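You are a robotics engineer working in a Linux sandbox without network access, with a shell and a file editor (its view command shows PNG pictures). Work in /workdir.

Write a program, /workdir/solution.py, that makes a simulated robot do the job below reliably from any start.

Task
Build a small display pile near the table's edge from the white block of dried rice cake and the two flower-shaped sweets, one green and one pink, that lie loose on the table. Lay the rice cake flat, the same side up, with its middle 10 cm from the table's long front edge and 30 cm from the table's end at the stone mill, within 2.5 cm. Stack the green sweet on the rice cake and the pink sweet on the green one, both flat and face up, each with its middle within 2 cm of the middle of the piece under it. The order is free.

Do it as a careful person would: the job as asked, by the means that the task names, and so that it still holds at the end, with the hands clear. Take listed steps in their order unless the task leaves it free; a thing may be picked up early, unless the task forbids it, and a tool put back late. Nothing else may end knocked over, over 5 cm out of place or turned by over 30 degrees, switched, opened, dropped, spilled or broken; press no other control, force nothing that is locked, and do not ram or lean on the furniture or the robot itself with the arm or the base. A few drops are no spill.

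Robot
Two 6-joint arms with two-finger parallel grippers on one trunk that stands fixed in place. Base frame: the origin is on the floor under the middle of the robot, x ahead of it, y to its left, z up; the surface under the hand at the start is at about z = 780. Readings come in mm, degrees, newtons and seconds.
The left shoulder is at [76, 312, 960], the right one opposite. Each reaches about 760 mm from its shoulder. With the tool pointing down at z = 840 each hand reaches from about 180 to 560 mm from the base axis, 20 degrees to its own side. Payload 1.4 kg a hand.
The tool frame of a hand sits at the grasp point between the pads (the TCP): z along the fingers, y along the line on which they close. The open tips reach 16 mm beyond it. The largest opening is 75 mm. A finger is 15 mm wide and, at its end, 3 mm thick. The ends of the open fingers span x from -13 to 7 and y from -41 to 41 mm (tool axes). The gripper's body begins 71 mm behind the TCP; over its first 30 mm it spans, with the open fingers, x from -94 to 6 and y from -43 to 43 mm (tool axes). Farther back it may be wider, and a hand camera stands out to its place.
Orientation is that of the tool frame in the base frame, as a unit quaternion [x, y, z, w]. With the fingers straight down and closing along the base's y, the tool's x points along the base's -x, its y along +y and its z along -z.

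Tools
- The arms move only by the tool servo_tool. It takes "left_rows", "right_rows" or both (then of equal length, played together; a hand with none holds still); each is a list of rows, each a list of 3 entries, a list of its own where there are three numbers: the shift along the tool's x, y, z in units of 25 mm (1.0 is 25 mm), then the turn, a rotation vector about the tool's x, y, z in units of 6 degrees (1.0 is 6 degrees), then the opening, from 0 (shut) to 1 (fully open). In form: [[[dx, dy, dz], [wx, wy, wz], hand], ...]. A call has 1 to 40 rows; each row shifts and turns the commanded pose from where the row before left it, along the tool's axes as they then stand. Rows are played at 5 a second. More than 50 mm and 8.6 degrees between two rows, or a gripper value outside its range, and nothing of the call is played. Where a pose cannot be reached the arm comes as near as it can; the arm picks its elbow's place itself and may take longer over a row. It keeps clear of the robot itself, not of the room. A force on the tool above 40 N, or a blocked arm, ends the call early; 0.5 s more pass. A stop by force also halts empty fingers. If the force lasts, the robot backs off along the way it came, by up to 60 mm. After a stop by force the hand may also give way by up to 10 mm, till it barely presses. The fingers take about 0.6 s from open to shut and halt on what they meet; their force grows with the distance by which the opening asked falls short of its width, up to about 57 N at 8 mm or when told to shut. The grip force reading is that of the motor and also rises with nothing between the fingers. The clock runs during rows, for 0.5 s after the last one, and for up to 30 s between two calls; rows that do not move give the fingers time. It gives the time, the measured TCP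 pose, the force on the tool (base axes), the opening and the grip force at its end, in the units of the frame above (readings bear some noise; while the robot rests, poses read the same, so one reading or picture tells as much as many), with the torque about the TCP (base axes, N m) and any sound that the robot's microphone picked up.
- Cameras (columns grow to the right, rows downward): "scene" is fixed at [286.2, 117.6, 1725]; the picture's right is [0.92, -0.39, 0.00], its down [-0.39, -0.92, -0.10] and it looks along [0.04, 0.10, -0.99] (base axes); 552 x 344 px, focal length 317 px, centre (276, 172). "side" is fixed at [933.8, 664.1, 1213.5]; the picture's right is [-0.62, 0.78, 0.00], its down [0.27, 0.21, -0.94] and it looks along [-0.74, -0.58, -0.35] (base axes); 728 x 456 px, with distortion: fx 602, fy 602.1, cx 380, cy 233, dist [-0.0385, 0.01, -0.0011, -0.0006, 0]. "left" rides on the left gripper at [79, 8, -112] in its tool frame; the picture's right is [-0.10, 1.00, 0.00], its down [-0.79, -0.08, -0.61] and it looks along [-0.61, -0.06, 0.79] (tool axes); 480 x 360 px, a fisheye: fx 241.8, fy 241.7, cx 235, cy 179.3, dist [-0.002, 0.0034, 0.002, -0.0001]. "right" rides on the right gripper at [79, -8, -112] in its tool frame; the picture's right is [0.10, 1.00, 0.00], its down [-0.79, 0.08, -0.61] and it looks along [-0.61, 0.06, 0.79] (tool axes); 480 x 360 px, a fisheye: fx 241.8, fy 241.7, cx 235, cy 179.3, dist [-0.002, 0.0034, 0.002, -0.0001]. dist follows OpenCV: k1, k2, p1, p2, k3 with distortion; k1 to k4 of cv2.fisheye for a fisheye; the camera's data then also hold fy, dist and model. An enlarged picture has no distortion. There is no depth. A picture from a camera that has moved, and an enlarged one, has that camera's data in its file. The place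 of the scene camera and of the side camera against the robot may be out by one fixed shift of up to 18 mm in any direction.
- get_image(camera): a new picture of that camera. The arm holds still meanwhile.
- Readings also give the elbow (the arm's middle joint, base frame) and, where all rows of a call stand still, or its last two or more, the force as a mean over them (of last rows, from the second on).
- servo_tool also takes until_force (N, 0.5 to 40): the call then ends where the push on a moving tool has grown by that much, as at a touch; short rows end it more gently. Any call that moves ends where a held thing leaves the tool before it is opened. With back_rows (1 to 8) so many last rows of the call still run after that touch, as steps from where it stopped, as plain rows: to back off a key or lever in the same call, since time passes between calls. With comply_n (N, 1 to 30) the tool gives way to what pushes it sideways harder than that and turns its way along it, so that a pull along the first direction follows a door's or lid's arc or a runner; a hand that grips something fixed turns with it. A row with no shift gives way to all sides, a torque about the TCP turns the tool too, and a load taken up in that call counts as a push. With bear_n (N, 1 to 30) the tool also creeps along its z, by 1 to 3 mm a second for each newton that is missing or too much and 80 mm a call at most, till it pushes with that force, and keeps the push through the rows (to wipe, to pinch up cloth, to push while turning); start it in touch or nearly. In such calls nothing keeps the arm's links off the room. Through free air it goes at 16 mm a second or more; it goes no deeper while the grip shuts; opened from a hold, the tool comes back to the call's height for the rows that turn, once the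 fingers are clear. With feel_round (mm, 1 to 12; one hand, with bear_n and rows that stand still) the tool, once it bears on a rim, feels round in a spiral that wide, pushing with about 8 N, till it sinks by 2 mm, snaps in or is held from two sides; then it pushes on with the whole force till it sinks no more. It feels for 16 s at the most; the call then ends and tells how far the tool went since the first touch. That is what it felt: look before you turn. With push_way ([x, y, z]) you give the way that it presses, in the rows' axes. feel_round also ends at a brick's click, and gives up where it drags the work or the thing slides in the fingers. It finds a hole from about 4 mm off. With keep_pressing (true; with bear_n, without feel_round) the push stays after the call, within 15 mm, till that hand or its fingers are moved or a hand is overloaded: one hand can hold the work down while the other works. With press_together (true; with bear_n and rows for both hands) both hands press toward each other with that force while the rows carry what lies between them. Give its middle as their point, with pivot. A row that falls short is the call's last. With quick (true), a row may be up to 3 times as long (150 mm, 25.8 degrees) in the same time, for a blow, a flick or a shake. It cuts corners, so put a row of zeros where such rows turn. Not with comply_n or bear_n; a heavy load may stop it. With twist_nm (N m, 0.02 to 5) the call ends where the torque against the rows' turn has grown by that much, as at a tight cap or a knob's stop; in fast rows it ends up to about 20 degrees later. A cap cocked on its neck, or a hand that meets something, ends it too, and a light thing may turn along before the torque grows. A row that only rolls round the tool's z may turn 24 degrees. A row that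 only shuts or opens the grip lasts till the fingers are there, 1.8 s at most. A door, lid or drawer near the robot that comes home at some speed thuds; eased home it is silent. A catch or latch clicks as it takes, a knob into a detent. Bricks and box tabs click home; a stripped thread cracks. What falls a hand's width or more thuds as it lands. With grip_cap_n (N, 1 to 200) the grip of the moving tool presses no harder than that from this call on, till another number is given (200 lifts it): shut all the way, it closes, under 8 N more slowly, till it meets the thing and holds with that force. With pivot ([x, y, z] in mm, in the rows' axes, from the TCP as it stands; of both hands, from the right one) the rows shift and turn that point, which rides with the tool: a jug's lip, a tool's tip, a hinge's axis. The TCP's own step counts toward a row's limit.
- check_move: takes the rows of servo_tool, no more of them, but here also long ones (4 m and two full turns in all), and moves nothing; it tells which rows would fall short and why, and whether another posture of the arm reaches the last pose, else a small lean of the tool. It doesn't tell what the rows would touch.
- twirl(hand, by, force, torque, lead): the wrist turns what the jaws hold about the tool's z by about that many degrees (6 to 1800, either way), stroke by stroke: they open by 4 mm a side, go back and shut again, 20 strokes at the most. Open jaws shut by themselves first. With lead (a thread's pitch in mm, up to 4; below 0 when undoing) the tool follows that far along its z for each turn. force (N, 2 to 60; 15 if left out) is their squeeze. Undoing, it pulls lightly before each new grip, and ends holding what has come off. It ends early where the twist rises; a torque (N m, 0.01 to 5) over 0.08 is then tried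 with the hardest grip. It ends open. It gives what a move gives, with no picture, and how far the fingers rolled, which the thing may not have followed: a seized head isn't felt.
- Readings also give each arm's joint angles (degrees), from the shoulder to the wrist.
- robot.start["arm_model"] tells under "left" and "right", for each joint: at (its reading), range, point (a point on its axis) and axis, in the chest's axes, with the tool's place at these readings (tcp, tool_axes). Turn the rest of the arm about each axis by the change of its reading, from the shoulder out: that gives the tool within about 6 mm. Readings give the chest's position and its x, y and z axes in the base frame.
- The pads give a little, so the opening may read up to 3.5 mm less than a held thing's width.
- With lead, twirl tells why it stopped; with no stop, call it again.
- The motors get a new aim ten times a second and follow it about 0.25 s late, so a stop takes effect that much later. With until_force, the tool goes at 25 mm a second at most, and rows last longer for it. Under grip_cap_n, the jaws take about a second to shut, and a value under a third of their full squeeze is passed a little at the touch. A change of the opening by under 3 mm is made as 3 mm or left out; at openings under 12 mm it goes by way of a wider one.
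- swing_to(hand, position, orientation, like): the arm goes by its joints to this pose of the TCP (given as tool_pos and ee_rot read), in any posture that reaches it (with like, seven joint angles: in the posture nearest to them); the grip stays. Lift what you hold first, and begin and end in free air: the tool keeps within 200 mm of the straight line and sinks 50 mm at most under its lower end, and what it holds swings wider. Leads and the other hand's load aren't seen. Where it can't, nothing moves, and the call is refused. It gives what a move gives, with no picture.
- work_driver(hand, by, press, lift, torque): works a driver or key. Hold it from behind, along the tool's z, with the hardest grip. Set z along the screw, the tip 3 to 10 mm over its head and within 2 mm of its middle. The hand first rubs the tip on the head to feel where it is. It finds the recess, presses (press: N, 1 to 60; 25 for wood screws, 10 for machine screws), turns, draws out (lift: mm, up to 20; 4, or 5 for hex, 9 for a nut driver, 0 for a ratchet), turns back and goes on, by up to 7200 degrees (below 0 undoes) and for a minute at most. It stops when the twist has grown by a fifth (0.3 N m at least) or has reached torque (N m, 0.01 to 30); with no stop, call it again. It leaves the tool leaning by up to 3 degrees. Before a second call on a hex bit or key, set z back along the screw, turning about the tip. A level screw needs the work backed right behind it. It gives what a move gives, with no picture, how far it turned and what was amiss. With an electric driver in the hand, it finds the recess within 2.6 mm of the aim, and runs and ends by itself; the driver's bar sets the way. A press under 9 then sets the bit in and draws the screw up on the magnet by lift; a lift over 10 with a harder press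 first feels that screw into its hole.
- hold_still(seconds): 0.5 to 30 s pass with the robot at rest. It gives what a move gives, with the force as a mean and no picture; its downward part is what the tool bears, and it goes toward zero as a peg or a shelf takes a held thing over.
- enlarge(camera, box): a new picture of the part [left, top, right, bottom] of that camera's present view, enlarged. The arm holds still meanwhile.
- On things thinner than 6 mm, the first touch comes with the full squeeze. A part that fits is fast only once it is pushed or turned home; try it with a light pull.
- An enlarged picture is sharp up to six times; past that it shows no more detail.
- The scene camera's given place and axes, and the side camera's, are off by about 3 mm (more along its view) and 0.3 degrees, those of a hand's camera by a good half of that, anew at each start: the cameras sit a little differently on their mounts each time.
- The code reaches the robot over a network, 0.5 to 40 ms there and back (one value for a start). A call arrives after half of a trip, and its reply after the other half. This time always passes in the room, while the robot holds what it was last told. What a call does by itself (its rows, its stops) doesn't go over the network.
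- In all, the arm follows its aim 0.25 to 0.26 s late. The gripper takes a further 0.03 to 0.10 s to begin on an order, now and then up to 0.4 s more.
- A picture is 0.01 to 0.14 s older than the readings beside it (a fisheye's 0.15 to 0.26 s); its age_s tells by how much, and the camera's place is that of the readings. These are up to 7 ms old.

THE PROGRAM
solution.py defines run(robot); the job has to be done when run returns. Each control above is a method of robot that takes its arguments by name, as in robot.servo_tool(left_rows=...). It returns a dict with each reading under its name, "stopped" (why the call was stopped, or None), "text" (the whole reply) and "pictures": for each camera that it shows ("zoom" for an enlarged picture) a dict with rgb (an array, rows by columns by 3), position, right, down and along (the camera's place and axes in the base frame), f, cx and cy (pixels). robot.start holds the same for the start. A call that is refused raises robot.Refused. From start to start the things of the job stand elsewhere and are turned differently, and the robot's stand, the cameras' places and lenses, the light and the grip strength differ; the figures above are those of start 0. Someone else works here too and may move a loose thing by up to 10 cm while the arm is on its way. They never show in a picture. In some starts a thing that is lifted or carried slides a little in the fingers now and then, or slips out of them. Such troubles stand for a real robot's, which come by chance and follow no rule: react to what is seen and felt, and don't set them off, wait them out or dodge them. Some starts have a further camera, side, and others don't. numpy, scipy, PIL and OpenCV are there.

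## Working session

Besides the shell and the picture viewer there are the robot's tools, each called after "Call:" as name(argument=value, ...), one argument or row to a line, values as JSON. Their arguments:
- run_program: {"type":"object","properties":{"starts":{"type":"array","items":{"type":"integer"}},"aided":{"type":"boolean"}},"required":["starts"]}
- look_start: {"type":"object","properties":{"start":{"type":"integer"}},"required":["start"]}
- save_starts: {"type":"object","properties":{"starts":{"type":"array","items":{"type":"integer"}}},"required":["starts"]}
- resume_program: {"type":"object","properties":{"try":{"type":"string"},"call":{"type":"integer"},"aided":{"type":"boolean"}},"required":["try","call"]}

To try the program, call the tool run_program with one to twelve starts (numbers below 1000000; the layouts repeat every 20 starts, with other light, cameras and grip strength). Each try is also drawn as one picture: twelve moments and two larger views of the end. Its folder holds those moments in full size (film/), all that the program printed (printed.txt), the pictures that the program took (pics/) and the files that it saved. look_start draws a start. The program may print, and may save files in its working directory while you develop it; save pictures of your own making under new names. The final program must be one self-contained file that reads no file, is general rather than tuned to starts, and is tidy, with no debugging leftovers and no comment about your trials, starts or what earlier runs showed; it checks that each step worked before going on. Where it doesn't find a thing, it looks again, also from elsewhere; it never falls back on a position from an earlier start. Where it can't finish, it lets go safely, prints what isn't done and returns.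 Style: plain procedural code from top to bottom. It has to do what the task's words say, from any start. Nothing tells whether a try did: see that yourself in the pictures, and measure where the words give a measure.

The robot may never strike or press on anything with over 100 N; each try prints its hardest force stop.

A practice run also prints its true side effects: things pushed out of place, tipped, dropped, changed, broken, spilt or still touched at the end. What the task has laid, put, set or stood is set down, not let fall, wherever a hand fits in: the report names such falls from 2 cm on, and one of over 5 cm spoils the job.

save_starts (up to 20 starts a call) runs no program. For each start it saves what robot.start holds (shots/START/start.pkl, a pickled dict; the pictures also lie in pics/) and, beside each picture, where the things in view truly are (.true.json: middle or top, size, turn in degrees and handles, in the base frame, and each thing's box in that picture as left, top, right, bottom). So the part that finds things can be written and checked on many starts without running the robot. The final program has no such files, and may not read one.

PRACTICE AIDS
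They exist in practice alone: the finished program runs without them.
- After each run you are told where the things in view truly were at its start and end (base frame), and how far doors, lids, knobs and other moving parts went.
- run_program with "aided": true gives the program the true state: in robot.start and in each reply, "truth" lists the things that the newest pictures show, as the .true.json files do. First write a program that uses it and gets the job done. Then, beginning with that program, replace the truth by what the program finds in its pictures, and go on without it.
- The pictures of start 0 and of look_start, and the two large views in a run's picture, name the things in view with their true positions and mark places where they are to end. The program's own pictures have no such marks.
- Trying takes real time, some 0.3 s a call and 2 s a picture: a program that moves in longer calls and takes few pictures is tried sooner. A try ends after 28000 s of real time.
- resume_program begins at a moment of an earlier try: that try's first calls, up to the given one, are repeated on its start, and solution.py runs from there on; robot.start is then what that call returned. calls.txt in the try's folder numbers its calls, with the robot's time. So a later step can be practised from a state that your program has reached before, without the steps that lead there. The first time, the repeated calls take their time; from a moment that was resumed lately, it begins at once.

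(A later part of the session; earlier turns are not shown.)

Call:
run_program(
  starts=[1000,1001,1002,1003,1004,1005,1006,1007,1008,1009,1010,1011],
)

```text
start 1000: the program ran to its end; ended at 228 s after 196 calls; force stops 0; side effects: none; picture: runs/032_start1000/film.png
truly, at the start (base frame, mm): dried rice cake middle [491.0, 127.0, 787.0], turned 112.0 degrees; table front strip top [460.0, 380.0, 780.0], turned -90.0 degrees; pressed sugar sweet middle [529.0, -61.0, 786.0], turned 80.0 degrees; pressed sugar sweet middle [505.0, 36.0, 786.0], turned 40.0 degrees; tin lid middle [680.0, -70.0, 859.0], turned -98.0 degrees; soybean tin middle [680.0, -70.0, 822.0], turned -98.0 degrees; tin lid middle [680.0, -280.0, 859.0], turned -98.0 degrees; soybean flour tin middle [680.0, -280.0, 822.0], turned -98.0 degrees; wooden paddle middle [625.0, 382.0, 784.0], turned -86.0 degrees; teaspoon middle [615.0, 180.0, 787.0], turned -84.0 degrees
truly, at the end (base frame, mm): dried rice cake middle [425.0, -67.0, 787.0], turned 45.0 degrees; table front strip top [460.0, 380.0, 780.0], turned -90.0 degrees; pressed sugar sweet middle [427.0, -62.0, 801.0], turned 49.0 degrees; pressed sugar sweet middle [426.0, -61.0, 814.0], turned 26.0 degrees; wooden paddle middle [625.0, 382.0, 784.0], turned -86.0 degrees; tin lid middle [705.0, 460.0, 859.0], turned -98.0 degrees
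truly, parts that move: kitchen timer dial turns from 0 (shut) to 355 (open) degrees: 0 at the start, 0 to 0 on the way, 0 at the end; induction plate heat dial turns from 210 (shut) to 0 (open) degrees: 210 at the start, 210 to 210 on the way, 210 at the end
295 lines; The pile is built.

start 1001: the program ran to its end; ended at 153 s after 135 calls; force stops 0; side effects: none; picture: runs/032_start1001/film.png
truly, at the start (base frame, mm): dried rice cake middle [337.0, 60.0, 787.0], turned 106.0 degrees; table front strip top [410.0, 280.0, 780.0], turned -90.0 degrees; pressed sugar sweet middle [474.0, -27.0, 786.0], turned -83.0 degrees; pressed sugar sweet middle [343.0, -20.0, 786.0], turned -137.0 degrees; tin lid middle [630.0, -170.0, 859.0], turned -98.0 degrees; soybean tin middle [630.0, -170.0, 822.0], turned -98.0 degrees; teaspoon middle [565.0, 80.0, 787.0], turned -84.0 degrees; tin lid middle [630.0, -380.0, 859.0], turned -98.0 degrees; soybean flour tin middle [630.0, -380.0, 822.0], turned -98.0 degrees; wooden paddle middle [575.0, 282.0, 784.0], turned -86.0 degrees; kitchen timer dial middle [660.0, 190.0, 828.0], turned to 0.0 degrees (shut 0.0, open 355.0); induction plate heat dial middle [739.0, 40.0, 817.0], turned to 210.0 degrees (shut 210.0, open 0.0); kitchen timer middle [660.0, 190.0, 797.0], turned -90.0 degrees
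truly, at the end (base frame, mm): dried rice cake middle [366.0, -174.0, 787.0], turned 100.0 degrees; table front strip top [410.0, 280.0, 780.0], turned -90.0 degrees; pressed sugar sweet middle [368.0, -174.0, 801.0], turned -98.0 degrees; pressed sugar sweet middle [365.0, -174.0, 814.0], turned -170.0 degrees; tin lid middle [630.0, -380.0, 859.0], turned -98.0 degrees; soybean flour tin middle [630.0, -380.0, 822.0], turned -98.0 degrees; wooden paddle middle [575.0, 282.0, 784.0], turned -86.0 degrees
truly, parts that move: kitchen timer dial turns from 0 (shut) to 355 (open) degrees: 0 at the start, 0 to 0 on the way, 0 at the end; induction plate heat dial turns from 210 (shut) to 0 (open) degrees: 210 at the start, 210 to 210 on the way, 210 at the end; kitchen scale tare button slides from 0 (shut) to 2 (open) mm: -0 at the start, -0 to -0 on the way, -0 at the end
207 lines; The pile is built.

start 1002: the program ran to its end; ended at 149 s after 130 calls; force stops 0; side effects: none; picture: runs/032_start1002/film.png
truly, at the start (base frame, mm): dried rice cake middle [336.0, 22.0, 787.0], turned 90.0 degrees; table front strip top [460.0, 330.0, 780.0], turned -90.0 degrees; pressed sugar sweet middle [555.0, -95.0, 786.0], turned -13.0 degrees; pressed sugar sweet middle [437.0, -12.0, 786.0], turned 162.0 degrees; teaspoon middle [615.0, 130.0, 787.0], turned -84.0 degrees; tin lid middle [680.0, -120.0, 859.0], turned -98.0 degrees; soybean tin middle [680.0, -120.0, 822.0], turned -98.0 degrees; tin lid middle [680.0, -330.0, 859.0], turned -98.0 degrees; soybean flour tin middle [680.0, -330.0, 822.0], turned -98.0 degrees; wooden paddle middle [625.0, 332.0, 784.0], turned -86.0 degrees; kitchen timer dial middle [710.0,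 240.0, 828.0], turned to 0.0 degrees (shut 0.0, open 355.0); kitchen timer middle [710.0, 240.0, 797.0], turned -90.0 degrees
truly, at the end (base frame, mm): dried rice cake middle [419.0, -117.0, 787.0], turned 104.0 degrees; table front strip top [460.0, 330.0, 780.0], turned -90.0 degrees; pressed sugar sweet middle [422.0, -117.0, 801.0], turned -24.0 degrees; pressed sugar sweet middle [423.0, -118.0, 814.0], turned 121.0 degrees; kitchen scale tare button middle [682.0, 510.0, 799.0], slid to -0.0 (shut 0.0, open 2.0)
truly, parts that move: kitchen timer dial turns from 0 (shut) to 355 (open) degrees: 0 at the start, 0 to 0 on the way, 0 at the end; kitchen scale tare button slides from 0 (shut) to 2 (open) mm: -0 at the start, -0 to -0 on the way, -0 at the end; induction plate heat dial turns from 210 (shut) to 0 (open) degrees: 210 at the start, 210 to 210 on the way, 210 at the end
204 lines; The pile is built.

start 1003: the program ran to its end; ended at 171 s after 146 calls; force stops 0; side effects: none; picture: runs/032_start1003/film.png
truly, at the start (base frame, mm): dried rice cake middle [521.0, 207.0, 787.0], turned -140.0 degrees; table front strip top [460.0, 380.0, 780.0], turned -90.0 degrees; pressed sugar sweet middle [552.0, 53.0, 786.0], turned -15.0 degrees; pressed sugar sweet middle [340.0, 149.0, 786.0], turned -179.0 degrees; tin lid middle [680.0, -70.0, 859.0], turned -98.0 degrees; soybean tin middle [680.0, -70.0, 822.0], turned -98.0 degrees; teaspoon middle [615.0, 180.0, 787.0], turned -84.0 degrees; wooden paddle middle [625.0, 382.0, 784.0], turned -86.0 degrees; tin lid middle [705.0, 460.0, 859.0], turned -98.0 degrees
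truly, at the end (base frame, mm): dried rice cake middle [416.0, -80.0, 787.0], turned -138.0 degrees; table front strip top [460.0, 380.0, 780.0], turned -90.0 degrees; pressed sugar sweet middle [421.0, -83.0, 801.0], turned -48.0 degrees; pressed sugar sweet middle [419.0, -83.0, 814.0], turned 122.0 degrees
truly, parts that move: kitchen timer dial turns from 0 (shut) to 355 (open) degrees: 0 at the start, 0 to 0 on the way, 0 at the end; induction plate heat dial turns from 210 (shut) to 0 (open) degrees: 210 at the start, 210 to 210 on the way, 210 at the end
221 lines; The pile is built.

start 1004: the program ran to its end; ended at 238 s after 207 calls; force stops 0; side effects: none; picture: runs/032_start1004/film.png
truly, at the start (base frame, mm): dried rice cake middle [360.0, 138.0, 787.0], turned 80.0 degrees; table front strip top [410.0, 280.0, 780.0], turned -90.0 degrees; pressed sugar sweet middle [502.0, -26.0, 786.0], turned 49.0 degrees; pressed sugar sweet middle [386.0, -37.0, 786.0], turned -138.0 degrees; tin lid middle [630.0, -170.0, 859.0], turned -98.0 degrees; soybean tin middle [630.0, -170.0, 822.0], turned -98.0 degrees; teaspoon middle [565.0, 80.0, 787.0], turned -84.0 degrees; wooden paddle middle [575.0, 282.0, 784.0], turned -86.0 degrees; tin lid middle [630.0, -380.0, 859.0], turned -98.0 degrees; soybean flour tin middle [630.0, -380.0, 822.0], turned -98.0 degrees; kitchen timer dial middle [660.0, 190.0, 828.0], turned to 0.0 degrees (shut 0.0, open 355.0); kitchen timer middle [660.0, 190.0, 797.0], turned -90.0 degrees; tin lid middle [655.0, 360.0, 859.0], turned -98.0 degrees; matcha tin middle [655.0, 360.0, 822.0], turned -98.0 degrees; small dish middle [758.0, -280.0, 792.0], turned -90.0 degrees
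truly, at the end (base frame, mm): dried rice cake middle [368.0, -163.0, 787.0], turned 33.0 degrees; table front strip top [410.0, 280.0, 780.0], turned -90.0 degrees; pressed sugar sweet middle [368.0, -163.0, 801.0], turned 13.0 degrees; pressed sugar sweet middle [367.0, -162.0, 814.0], turned -171.0 degrees; tin lid middle [630.0, -380.0, 859.0], turned -98.0 degrees; kitchen scale tare button middle [632.0, 460.0, 799.0], slid to -0.0 (shut 0.0, open 2.0); soybean flour tin middle [630.0, -380.0, 822.0], turned -98.0 degrees; tin lid middle [655.0, 360.0, 859.0], turned -98.0 degrees
truly, parts that move: kitchen timer dial turns from 0 (shut) to 355 (open) degrees: 0 at the start, 0 to 0 on the way, 0 at the end; kitchen scale tare button slides from 0 (shut) to 2 (open) mm: -0 at the start, -0 to -0 on the way, -0 at the end; induction plate heat dial turns from 210 (shut) to 0 (open) degrees: 210 at the start, 210 to 210 on the way, 210 at the end
315 lines; The pile is built.

start 1005: the program ran to its end; ended at 139 s after 122 calls; force stops 0; side effects: none; picture: runs/032_start1005/film.png
truly, at the start (base frame, mm): dried rice cake middle [317.0, 81.0, 787.0], turned -128.0 degrees; table front strip top [360.0, 280.0, 780.0], turned -90.0 degrees; pressed sugar sweet middle [418.0, 31.0, 786.0], turned -58.0 degrees; pressed sugar sweet middle [387.0, -108.0, 786.0], turned 152.0 degrees; teaspoon middle [515.0, 80.0, 787.0], turned -84.0 degrees; tin lid middle [580.0, -170.0, 859.0], turned -98.0 degrees; wooden paddle middle [525.0, 282.0, 784.0], turned -86.0 degrees; soybean tin middle [580.0, -170.0, 822.0], turned -98.0 degrees; kitchen timer dial middle [610.0, 190.0, 828.0], turned to 0.0 degrees (shut 0.0,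 open 355.0); kitchen timer middle [610.0, 190.0, 797.0], turned -90.0 degrees; tin lid middle [580.0, -380.0, 859.0], turned -98.0 degrees; soybean flour tin middle [580.0, -380.0, 822.0], turned -98.0 degrees; tin lid middle [605.0, 360.0, 859.0], turned -98.0 degrees; matcha tin middle [605.0, 360.0, 822.0], turned -98.0 degrees; induction plate heat dial middle [689.0, 40.0, 817.0], turned to 210.0 degrees (shut 210.0, open 0.0)
truly, at the end (base frame, mm): dried rice cake middle [317.0, -170.0, 787.0], turned -153.0 degrees; table front strip top [360.0, 280.0, 780.0], turned -90.0 degrees; pressed sugar sweet middle [318.0, -169.0, 801.0], turned -95.0 degrees; pressed sugar sweet middle [320.0, -167.0, 814.0], turned 87.0 degrees; tin lid middle [580.0, -380.0, 859.0], turned -98.0 degrees; kitchen scale tare button middle [582.0, 460.0, 799.0], slid to -0.0 (shut 0.0, open 2.0); soybean flour tin middle [580.0, -380.0, 822.0], turned -98.0 degrees; tin lid middle [605.0, 360.0, 859.0], turned -98.0 degrees; matcha tin middle [605.0, 360.0, 822.0], turned -98.0 degrees; wooden paddle middle [525.0, 282.0, 784.0], turned -86.0 degrees; kitchen scale middle [665.0, 520.0, 789.0], turned -87.0 degrees
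truly, parts that move: kitchen timer dial turns from 0 (shut) to 355 (open) degrees: 0 at the start, 0 to 0 on the way, 0 at the end; induction plate heat dial turns from 210 (shut) to 0 (open) degrees: 210 at the start, 210 to 210 on the way, 210 at the end; kitchen scale tare button slides from 0 (shut) to 2 (open) mm: -0 at the start, -0 to -0 on the way, -0 at the end
189 lines; The pile is built.

start 1006: the program ran to its end; ended at 201 s after 171 calls; force stops 0; side effects: none; picture: runs/032_start1006/film.png
truly, at the start (base frame, mm): dried rice cake middle [369.0, 133.0, 787.0], turned 164.0 degrees; table front strip top [360.0, 330.0, 780.0], turned -90.0 degrees; pressed sugar sweet middle [440.0, 2.0, 786.0], turned -163.0 degrees; pressed sugar sweet middle [320.0, -49.0, 786.0], turned -178.0 degrees; tin lid middle [580.0, -120.0, 859.0], turned -98.0 degrees; soybean tin middle [580.0, -120.0, 822.0], turned -98.0 degrees; tin lid middle [580.0, -330.0, 859.0], turned -98.0 degrees; teaspoon middle [515.0, 130.0, 787.0], turned -84.0 degrees; soybean flour tin middle [580.0, -330.0, 822.0], turned -98.0 degrees; wooden paddle middle [525.0, 332.0, 784.0], turned -86.0 degrees; kitchen timer dial middle [610.0, 240.0, 828.0], turned to 0.0 degrees (shut 0.0, open 355.0); kitchen timer middle [610.0, 240.0, 797.0], turned -90.0 degrees; small dish middle [708.0, -230.0, 792.0], turned -90.0 degrees; tin lid middle [605.0, 410.0, 859.0], turned -98.0 degrees; induction plate heat dial middle [689.0, 90.0, 817.0], turned to 210.0 degrees (shut 210.0, open 0.0); matcha tin middle [605.0, 410.0, 822.0], turned -98.0 degrees
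truly, at the end (base frame, mm): dried rice cake middle [318.0, -117.0, 787.0], turned 110.0 degrees; table front strip top [360.0, 330.0, 780.0], turned -90.0 degrees; pressed sugar sweet middle [317.0, -119.0, 801.0], turned 163.0 degrees; pressed sugar sweet middle [317.0, -120.0, 814.0], turned 162.0 degrees; kitchen scale tare button middle [582.0, 510.0, 799.0], slid to -0.0 (shut 0.0, open 2.0); tin lid middle [605.0, 410.0, 859.0], turned -98.0 degrees; tin lid middle [580.0, -330.0, 859.0], turned -98.0 degrees; wooden paddle middle [525.0, 332.0, 784.0], turned -86.0 degrees; matcha tin middle [605.0, 410.0, 822.0], turned -98.0 degrees; soybean flour tin middle [580.0, -330.0, 822.0], turned -98.0 degrees; kitchen scale middle [665.0, 570.0, 789.0], turned -87.0 degrees
truly, parts that move: kitchen timer dial turns from 0 (shut) to 355 (open) degrees: 0 at the start, 0 to 0 on the way, 0 at the end; induction plate heat dial turns from 210 (shut) to 0 (open) degrees: 210 at the start, 210 to 210 on the way, 210 at the end; kitchen scale tare button slides from 0 (shut) to 2 (open) mm: -0 at the start, -0 to -0 on the way, -0 at the end
251 lines; The pile is built.

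start 1007: the program ran to its end; ended at 172 s after 146 calls; force stops 0; side effects: none; picture: runs/032_start1007/film.png
truly, at the start (base frame, mm): dried rice cake middle [422.0, 169.0, 787.0], turned -13.0 degrees; table front strip top [410.0, 330.0, 780.0], turned -90.0 degrees; pressed sugar sweet middle [483.0, -11.0, 786.0], turned 142.0 degrees; pressed sugar sweet middle [460.0, 50.0, 786.0], turned -28.0 degrees; tin lid middle [630.0, -120.0, 859.0], turned -98.0 degrees; soybean tin middle [630.0, -120.0, 822.0], turned -98.0 degrees; kitchen scale tare button middle [632.0, 511.0, 799.0], slid to -0.0 (shut 0.0, open 2.0); teaspoon middle [565.0, 130.0, 787.0], turned -84.0 degrees; tin lid middle [655.0, 410.0, 859.0], turned -98.0 degrees; wooden paddle middle [575.0, 332.0, 784.0], turned -86.0 degrees; matcha tin middle [655.0, 410.0, 822.0], turned -98.0 degrees; tin lid middle [630.0, -330.0, 859.0], turned -98.0 degrees; soybean flour tin middle [630.0, -330.0, 822.0], turned -98.0 degrees; kitchen scale middle [715.0, 570.0, 789.0], turned -87.0 degrees
truly, at the end (base frame, mm): dried rice cake middle [372.0, -120.0, 787.0], turned -75.0 degrees; table front strip top [410.0, 330.0, 780.0], turned -90.0 degrees; pressed sugar sweet middle [374.0, -119.0, 801.0], turned 122.0 degrees; pressed sugar sweet middle [376.0, -121.0, 814.0], turned -53.0 degrees; kitchen scale tare button middle [632.0, 511.0, 799.0], slid to -0.0 (shut 0.0, open 2.0); tin lid middle [655.0, 410.0, 859.0], turned -98.0 degrees; tin lid middle [630.0, -330.0, 859.0], turned -98.0 degrees; wooden paddle middle [575.0, 332.0, 784.0], turned -86.0 degrees; matcha tin middle [655.0, 410.0, 822.0], turned -98.0 degrees; soybean flour tin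 middle [630.0, -330.0, 822.0], turned -98.0 degrees
truly, parts that move: kitchen scale tare button slides from 0 (shut) to 2 (open) mm: -0 at the start, -0 to -0 on the way, -0 at the end; kitchen timer dial turns from 0 (shut) to 355 (open) degrees: 0 at the start, 0 to 0 on the way, 0 at the end; induction plate heat dial turns from 210 (shut) to 0 (open) degrees: 210 at the start, 210 to 210 on the way, 210 at the end
219 lines; The pile is built.

start 1008: the program ran to its end; ended at 208 s after 178 calls; force stops 0; side effects: none; picture: runs/032_start1008/film.png
truly, at the start (base frame, mm): dried rice cake middle [293.0, 203.0, 787.0], turned -71.0 degrees; table front strip top [360.0, 380.0, 780.0], turned -90.0 degrees; pressed sugar sweet middle [427.0, 69.0, 786.0], turned 169.0 degrees; pressed sugar sweet middle [279.0, 2.0, 786.0], turned -119.0 degrees; teaspoon middle [515.0, 180.0, 787.0], turned -84.0 degrees; tin lid middle [580.0, -70.0, 859.0], turned -98.0 degrees; soybean tin middle [580.0, -70.0, 822.0], turned -98.0 degrees; wooden paddle middle [525.0, 382.0, 784.0], turned -86.0 degrees; kitchen timer dial middle [610.0, 290.0, 828.0], turned to 0.0 degrees (shut 0.0, open 355.0); kitchen timer middle [610.0, 290.0, 797.0], turned -90.0 degrees; tin lid middle [580.0, -280.0, 859.0], turned -98.0 degrees; soybean flour tin middle [580.0, -280.0, 822.0], turned -98.0 degrees; induction plate heat dial middle [689.0, 140.0, 817.0], turned to 210.0 degrees (shut 210.0, open 0.0)
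truly, at the end (base frame, mm): dried rice cake middle [317.0, -61.0, 787.0], turned -147.0 degrees; table front strip top [360.0, 380.0, 780.0], turned -90.0 degrees; pressed sugar sweet middle [316.0, -60.0, 801.0], turned 161.0 degrees; pressed sugar sweet middle [321.0, -58.0, 814.0], turned -163.0 degrees; tin lid middle [605.0, 460.0, 859.0], turned -98.0 degrees; kitchen scale tare button middle [582.0, 560.0, 799.0], slid to -0.0 (shut 0.0, open 2.0); wooden paddle middle [525.0, 382.0, 784.0], turned -86.0 degrees; matcha tin middle [605.0, 460.0, 822.0], turned -98.0 degrees; tin lid middle [580.0, -280.0, 859.0], turned -98.0 degrees; soybean flour tin middle [580.0, -280.0, 822.0], turned -98.0 degrees
truly, parts that move: kitchen timer dial turns from 0 (shut) to 355 (open) degrees: 0 at the start, 0 to 0 on the way, 0 at the end; induction plate heat dial turns from 210 (shut) to 0 (open) degrees: 210 at the start, 210 to 210 on the way, 210 at the end; kitchen scale tare button slides from 0 (shut) to 2 (open) mm: -0 at the start, -0 to -0 on the way, -0 at the end
269 lines; The pile is built.

start 1009: the program ran to its end; ended at 156 s after 138 calls; force stops 0; side effects: none; picture: runs/032_start1009/film.png
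truly, at the start (base frame, mm): dried rice cake middle [391.0, 187.0, 787.0], turned 42.0 degrees; table front strip top [460.0, 330.0, 780.0], turned -90.0 degrees; pressed sugar sweet middle [550.0, 99.0, 786.0], turned -120.0 degrees; pressed sugar sweet middle [366.0, 88.0, 786.0], turned 117.0 degrees; tin lid middle [680.0, -120.0, 859.0], turned -98.0 degrees; soybean tin middle [680.0, -120.0, 822.0], turned -98.0 degrees; teaspoon middle [615.0, 130.0, 787.0], turned -84.0 degrees; wooden paddle middle [625.0, 332.0, 784.0], turned -86.0 degrees; tin lid middle [680.0, -330.0, 859.0], turned -98.0 degrees; kitchen timer dial middle [710.0, 240.0, 828.0], turned to 0.0 degrees (shut 0.0, open 355.0)
truly, at the end (base frame, mm): dried rice cake middle [421.0, -106.0, 787.0], turned 40.0 degrees; table front strip top [460.0, 330.0, 780.0], turned -90.0 degrees; pressed sugar sweet middle [418.0, -105.0, 801.0], turned -158.0 degrees; pressed sugar sweet middle [422.0, -102.0, 814.0], turned 86.0 degrees
truly, parts that move: kitchen timer dial turns from 0 (shut) to 355 (open) degrees: 0 at the start, 0 to 0 on the way, 0 at the end; induction plate heat dial turns from 210 (shut) to 0 (open) degrees: 210 at the start, 210 to 210 on the way, 210 at the end
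215 lines; The pile is built.

start 1010: the program ran to its end; ended at 169 s after 142 calls; force stops 0; side effects: none; picture: runs/032_start1010/film.png
truly, at the start (base frame, mm): dried rice cake middle [260.0, 99.0, 787.0], turned -34.0 degrees; table front strip top [360.0, 330.0, 780.0], turned -90.0 degrees; pressed sugar sweet middle [375.0, -5.0, 786.0], turned 86.0 degrees; pressed sugar sweet middle [248.0, 20.0, 786.0], turned 172.0 degrees; tin lid middle [580.0, -120.0, 859.0], turned -98.0 degrees; soybean tin middle [580.0, -120.0, 822.0], turned -98.0 degrees; tin lid middle [580.0, -330.0, 859.0], turned -98.0 degrees; soybean flour tin middle [580.0, -330.0, 822.0], turned -98.0 degrees; teaspoon middle [515.0, 130.0, 787.0], turned -84.0 degrees; wooden paddle middle [525.0, 332.0, 784.0], turned -86.0 degrees; kitchen timer dial middle [610.0, 240.0, 828.0], turned to 0.0 degrees (shut 0.0, open 355.0); kitchen timer middle [610.0, 240.0, 797.0], turned -90.0 degrees
truly, at the end (base frame, mm): dried rice cake middle [314.0, -113.0, 787.0], turned -72.0 degrees; table front strip top [360.0, 330.0, 780.0], turned -90.0 degrees; pressed sugar sweet middle [315.0, -116.0, 801.0], turned 85.0 degrees; pressed sugar sweet middle [313.0, -115.0, 814.0], turned 161.0 degrees; kitchen scale tare button middle [582.0, 510.0, 799.0], slid to -0.0 (shut 0.0, open 2.0); tin lid middle [605.0, 410.0, 859.0], turned -98.0 degrees; tin lid middle [580.0, -330.0, 859.0], turned -98.0 degrees; wooden paddle middle [525.0, 332.0, 784.0], turned -86.0 degrees; matcha tin middle [605.0, 410.0, 822.0], turned -98.0 degrees; soybean flour tin middle [580.0, -330.0, 822.0], turned -98.0 degrees; kitchen scale middle [665.0, 570.0, 789.0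], turned -87.0 degrees
truly, parts that move: kitchen timer dial turns from 0 (shut) to 355 (open) degrees: 0 at the start, 0 to 0 on the way, 0 at the end; kitchen scale tare button slides from 0 (shut) to 2 (open) mm: -0 at the start, -0 to -0 on the way, -0 at the end
215 lines; The pile is built.

start 1011: the program ran to its end; ended at 139 s after 116 calls; force stops 0; side effects: none; picture: runs/032_start1011/film.png
truly, at the start (base frame, mm): dried rice cake middle [325.0, 133.0, 787.0], turned 91.0 degrees; table front strip top [360.0, 380.0, 780.0], turned -90.0 degrees; pressed sugar sweet middle [375.0, 51.0, 786.0], turned -82.0 degrees; pressed sugar sweet middle [248.0, 38.0, 786.0], turned 133.0 degrees; teaspoon middle [515.0, 180.0, 787.0], turned -84.0 degrees; wooden paddle middle [525.0, 382.0, 784.0], turned -86.0 degrees; tin lid middle [580.0, -70.0, 859.0], turned -98.0 degrees; kitchen timer dial middle [610.0, 290.0, 828.0], turned to 0.0 degrees (shut 0.0, open 355.0); soybean tin middle [580.0, -70.0, 822.0], turned -98.0 degrees; kitchen timer middle [610.0, 290.0, 797.0], turned -90.0 degrees; tin lid middle [605.0, 460.0, 859.0], turned -98.0 degrees; tin lid middle [580.0, -280.0, 859.0], turned -98.0 degrees; matcha tin middle [605.0, 460.0, 822.0], turned -98.0 degrees; induction plate heat dial middle [689.0, 140.0, 817.0], turned to 210.0 degrees (shut 210.0, open 0.0); soybean flour tin middle [580.0, -280.0, 822.0], turned -98.0 degrees
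truly, at the end (base frame, mm): dried rice cake middle [315.0, -83.0, 787.0], turned 36.0 degrees; table front strip top [360.0, 380.0, 780.0], turned -90.0 degrees; pressed sugar sweet middle [318.0, -83.0, 801.0], turned -125.0 degrees; pressed sugar sweet middle [320.0, -81.0, 814.0], turned 91.0 degrees; tin lid middle [605.0, 460.0, 859.0], turned -98.0 degrees; kitchen scale tare button middle [582.0, 560.0, 799.0], slid to -0.0 (shut 0.0, open 2.0); wooden paddle middle [525.0, 382.0, 784.0], turned -86.0 degrees; matcha tin middle [605.0, 460.0, 822.0], turned -98.0 degrees; tin lid middle [580.0, -280.0, 859.0], turned -98.0 degrees; soybean flour tin middle [580.0, -280.0, 822.0], turned -98.0 degrees; kitchen timer dial middle [610.0, 290.0, 828.0], turned to 0.0 degrees (shut 0.0, open 355.0); kitchen scale middle [665.0, 620.0, 789.0], turned -87.0 degrees; kitchen timer middle [610.0, 290.0, 797.0], turned -90.0 degrees
truly, parts that move: kitchen timer dial turns from 0 (shut) to 355 (open) degrees: 0 at the start, 0 to 0 on the way, 0 at the end; induction plate heat dial turns from 210 (shut) to 0 (open) degrees: 210 at the start, 210 to 210 on the way, 210 at the end; kitchen scale tare button slides from 0 (shut) to 2 (open) mm: -0 at the start, -0 to -0 on the way, -0 at the end
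175 lines; The pile is built.
```

```bash
cd /workdir; python dev/score.py 032; cat runs/032_start1009/printed.txt | head -20
```

```text
1000 EBH cake:l22!R! cake:l22 cake:r15 green:r22 pink:l22 None 
1001 cake:r15 green:r15!R! green:r30 pink:r15 None 
1002 cake:r15!R! cake:r22 green:r22 pink:r15 None 
1003 cake:l22 green:l30 pink:r22!R! pink:r15 None 
1004 cake:l30!R! cake:l30 cake:r15 green:r22 green:r15 pink:r15 None 
1005 cake:l22 green:r15 pink:r15 None 
1006 pink*:l15 cake:r22 green:r15 pink:r15 None 
1007 cake:l22!R! cake:r30 green:r22 pink:r22 None 
1008 cake:l15 cake:l15!B! cake:l22 green:l15 pink:r15 None {'stopped in row 2 (left hand): the held thing left '}
1009 EBH cake:l22 green:l22 pink:r15 None 
1010 cake:r15 green:r15!R! green:l22 pink:r15 None 
1011 cake:l15 green:r15 pink:r15 None 
215 lines; The pile is built.
```

View /workdir/runs/032_start1009/film.png

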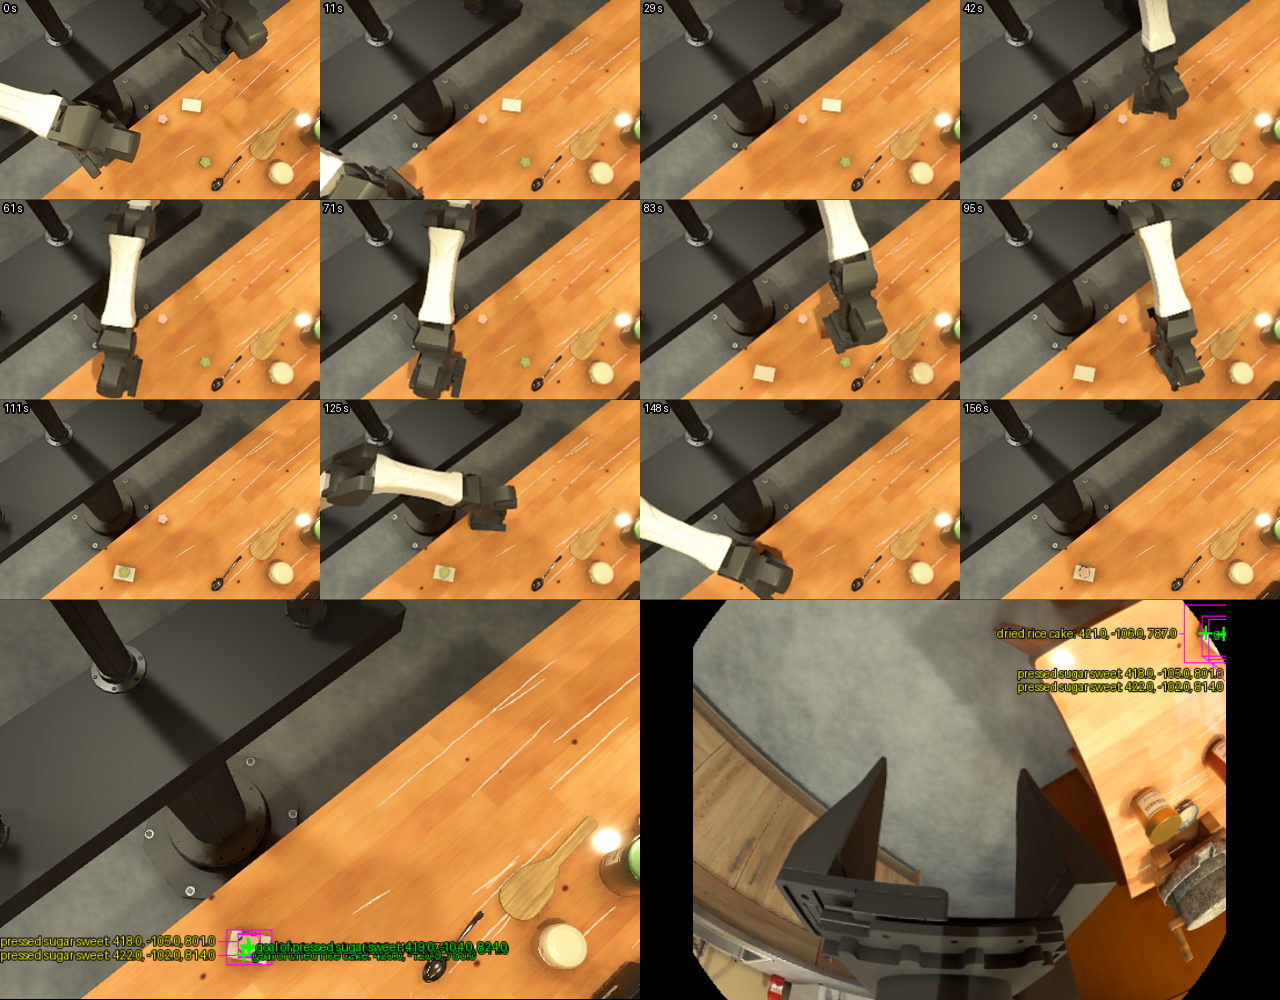

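```bash
cd /workdir; grep -n -E "next_step|well_seated|> carry|plan_carry|free_spot" runs/032_start1004/dbg.txt | cut -c1-220; grep -n -E "next_step|well_seated|> carry|plan_carry|free_spot" runs/032_start1000/dbg.txt | cut -c1-220
```

```text
11:  > next_step [cake, [ 361.2 -175.   780. ], None]
13:  > plan_carry {'yaw': -9.8, 'tilt': 30.0, 'place_tilt': 30.0, 'approach': 30.0, 'cost': 4.5, 'hand': 'left', 'place_yaw': -57.6, 'lift': 36.8}
22:  > carry False
36:  > next_step [cake, [ 361.2 -175.   780. ], None]
38:  > plan_carry {'yaw': -8.8, 'tilt': 30.0, 'place_tilt': 30.0, 'approach': 30.0, 'cost': 7.4, 'hand': 'left', 'place_yaw': -57.6, 'lift': 37.8}
73:  > carry True
85:  > next_step [cake, [ 361.2 -175.   780. ], None]
87:  > plan_carry {'yaw': -58.0, 'tilt': 15.0, 'place_tilt': 15.0, 'approach': 15.0, 'cost': 3.5, 'hand': 'right', 'place_yaw': -58.0, 'lift': 16.4}
129:  > carry True
141:  > next_step [green, [ 360.9 -169.1  795. ], cake]
143:  > plan_carry {'yaw': 49.4, 'tilt': 22.0, 'place_tilt': 22.0, 'approach': 22.0, 'cost': 1.1, 'hand': 'right', 'place_yaw': 11.8, 'lift': 21.4}
195:  > well_seated True
196:  > carry True
206:  > next_step [green, [ 361.  -169.1  795. ], cake]
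208:  > plan_carry {'yaw': 11.4, 'tilt': 15.0, 'place_tilt': 15.0, 'approach': 15.0, 'cost': 0.3, 'hand': 'right', 'place_yaw': 11.8, 'lift': 16.4}
247:  > well_seated True
248:  > carry True
258:  > next_step [pink, [ 359.4 -169.1  807. ], green]
260:  > plan_carry {'yaw': 41.7, 'tilt': 15.0, 'place_tilt': 15.0, 'approach': 15.0, 'cost': 0.2, 'hand': 'right', 'place_yaw': 11.8, 'lift': 19.7}
305:  > well_seated True
306:  > carry True
314:  > next_step None
45:  > next_step [cake, [418.9 -76.1 780. ], None]
47:  > plan_carry {'yaw': 22.1, 'tilt': 22.0, 'place_tilt': 22.0, 'approach': 22.0, 'cost': 2.3, 'hand': 'left', 'place_yaw': -46.3, 'lift': 34.0}
56:  > carry False
71:  > next_step [cake, [418.9 -76.1 780. ], None]
73:  > plan_carry {'yaw': 20.7, 'tilt': 22.0, 'place_tilt': 22.0, 'approach': 22.0, 'cost': 5.2, 'hand': 'left', 'place_yaw': -46.3, 'lift': 22.4}
110:  > carry True
122:  > next_step [cake, [418.9 -76.1 780. ], None]
124:  > plan_carry {'yaw': -45.4, 'tilt': 15.0, 'place_tilt': 15.0, 'approach': 15.0, 'cost': 3.2, 'hand': 'right', 'place_yaw': -45.4, 'lift': 16.3}
166:  > carry True
178:  > next_step [green, [424.2 -72.  795. ], cake]
180:  > plan_carry {'yaw': 44.0, 'tilt': 22.0, 'place_tilt': 22.0, 'approach': 22.0, 'cost': 1.4, 'hand': 'right', 'place_yaw': 16.0, 'lift': 19.0}
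223:  > well_seated True
224:  > carry True
234:  > next_step [pink, [426.7 -67.9 807. ], green]
236:  > plan_carry {'yaw': -32.3, 'tilt': 22.0, 'place_tilt': 22.0, 'approach': 22.0, 'cost': 1.4, 'hand': 'left', 'place_yaw': -45.1, 'lift': 19.6}
285:  > well_seated True
286:  > carry True
294:  > next_step None
```

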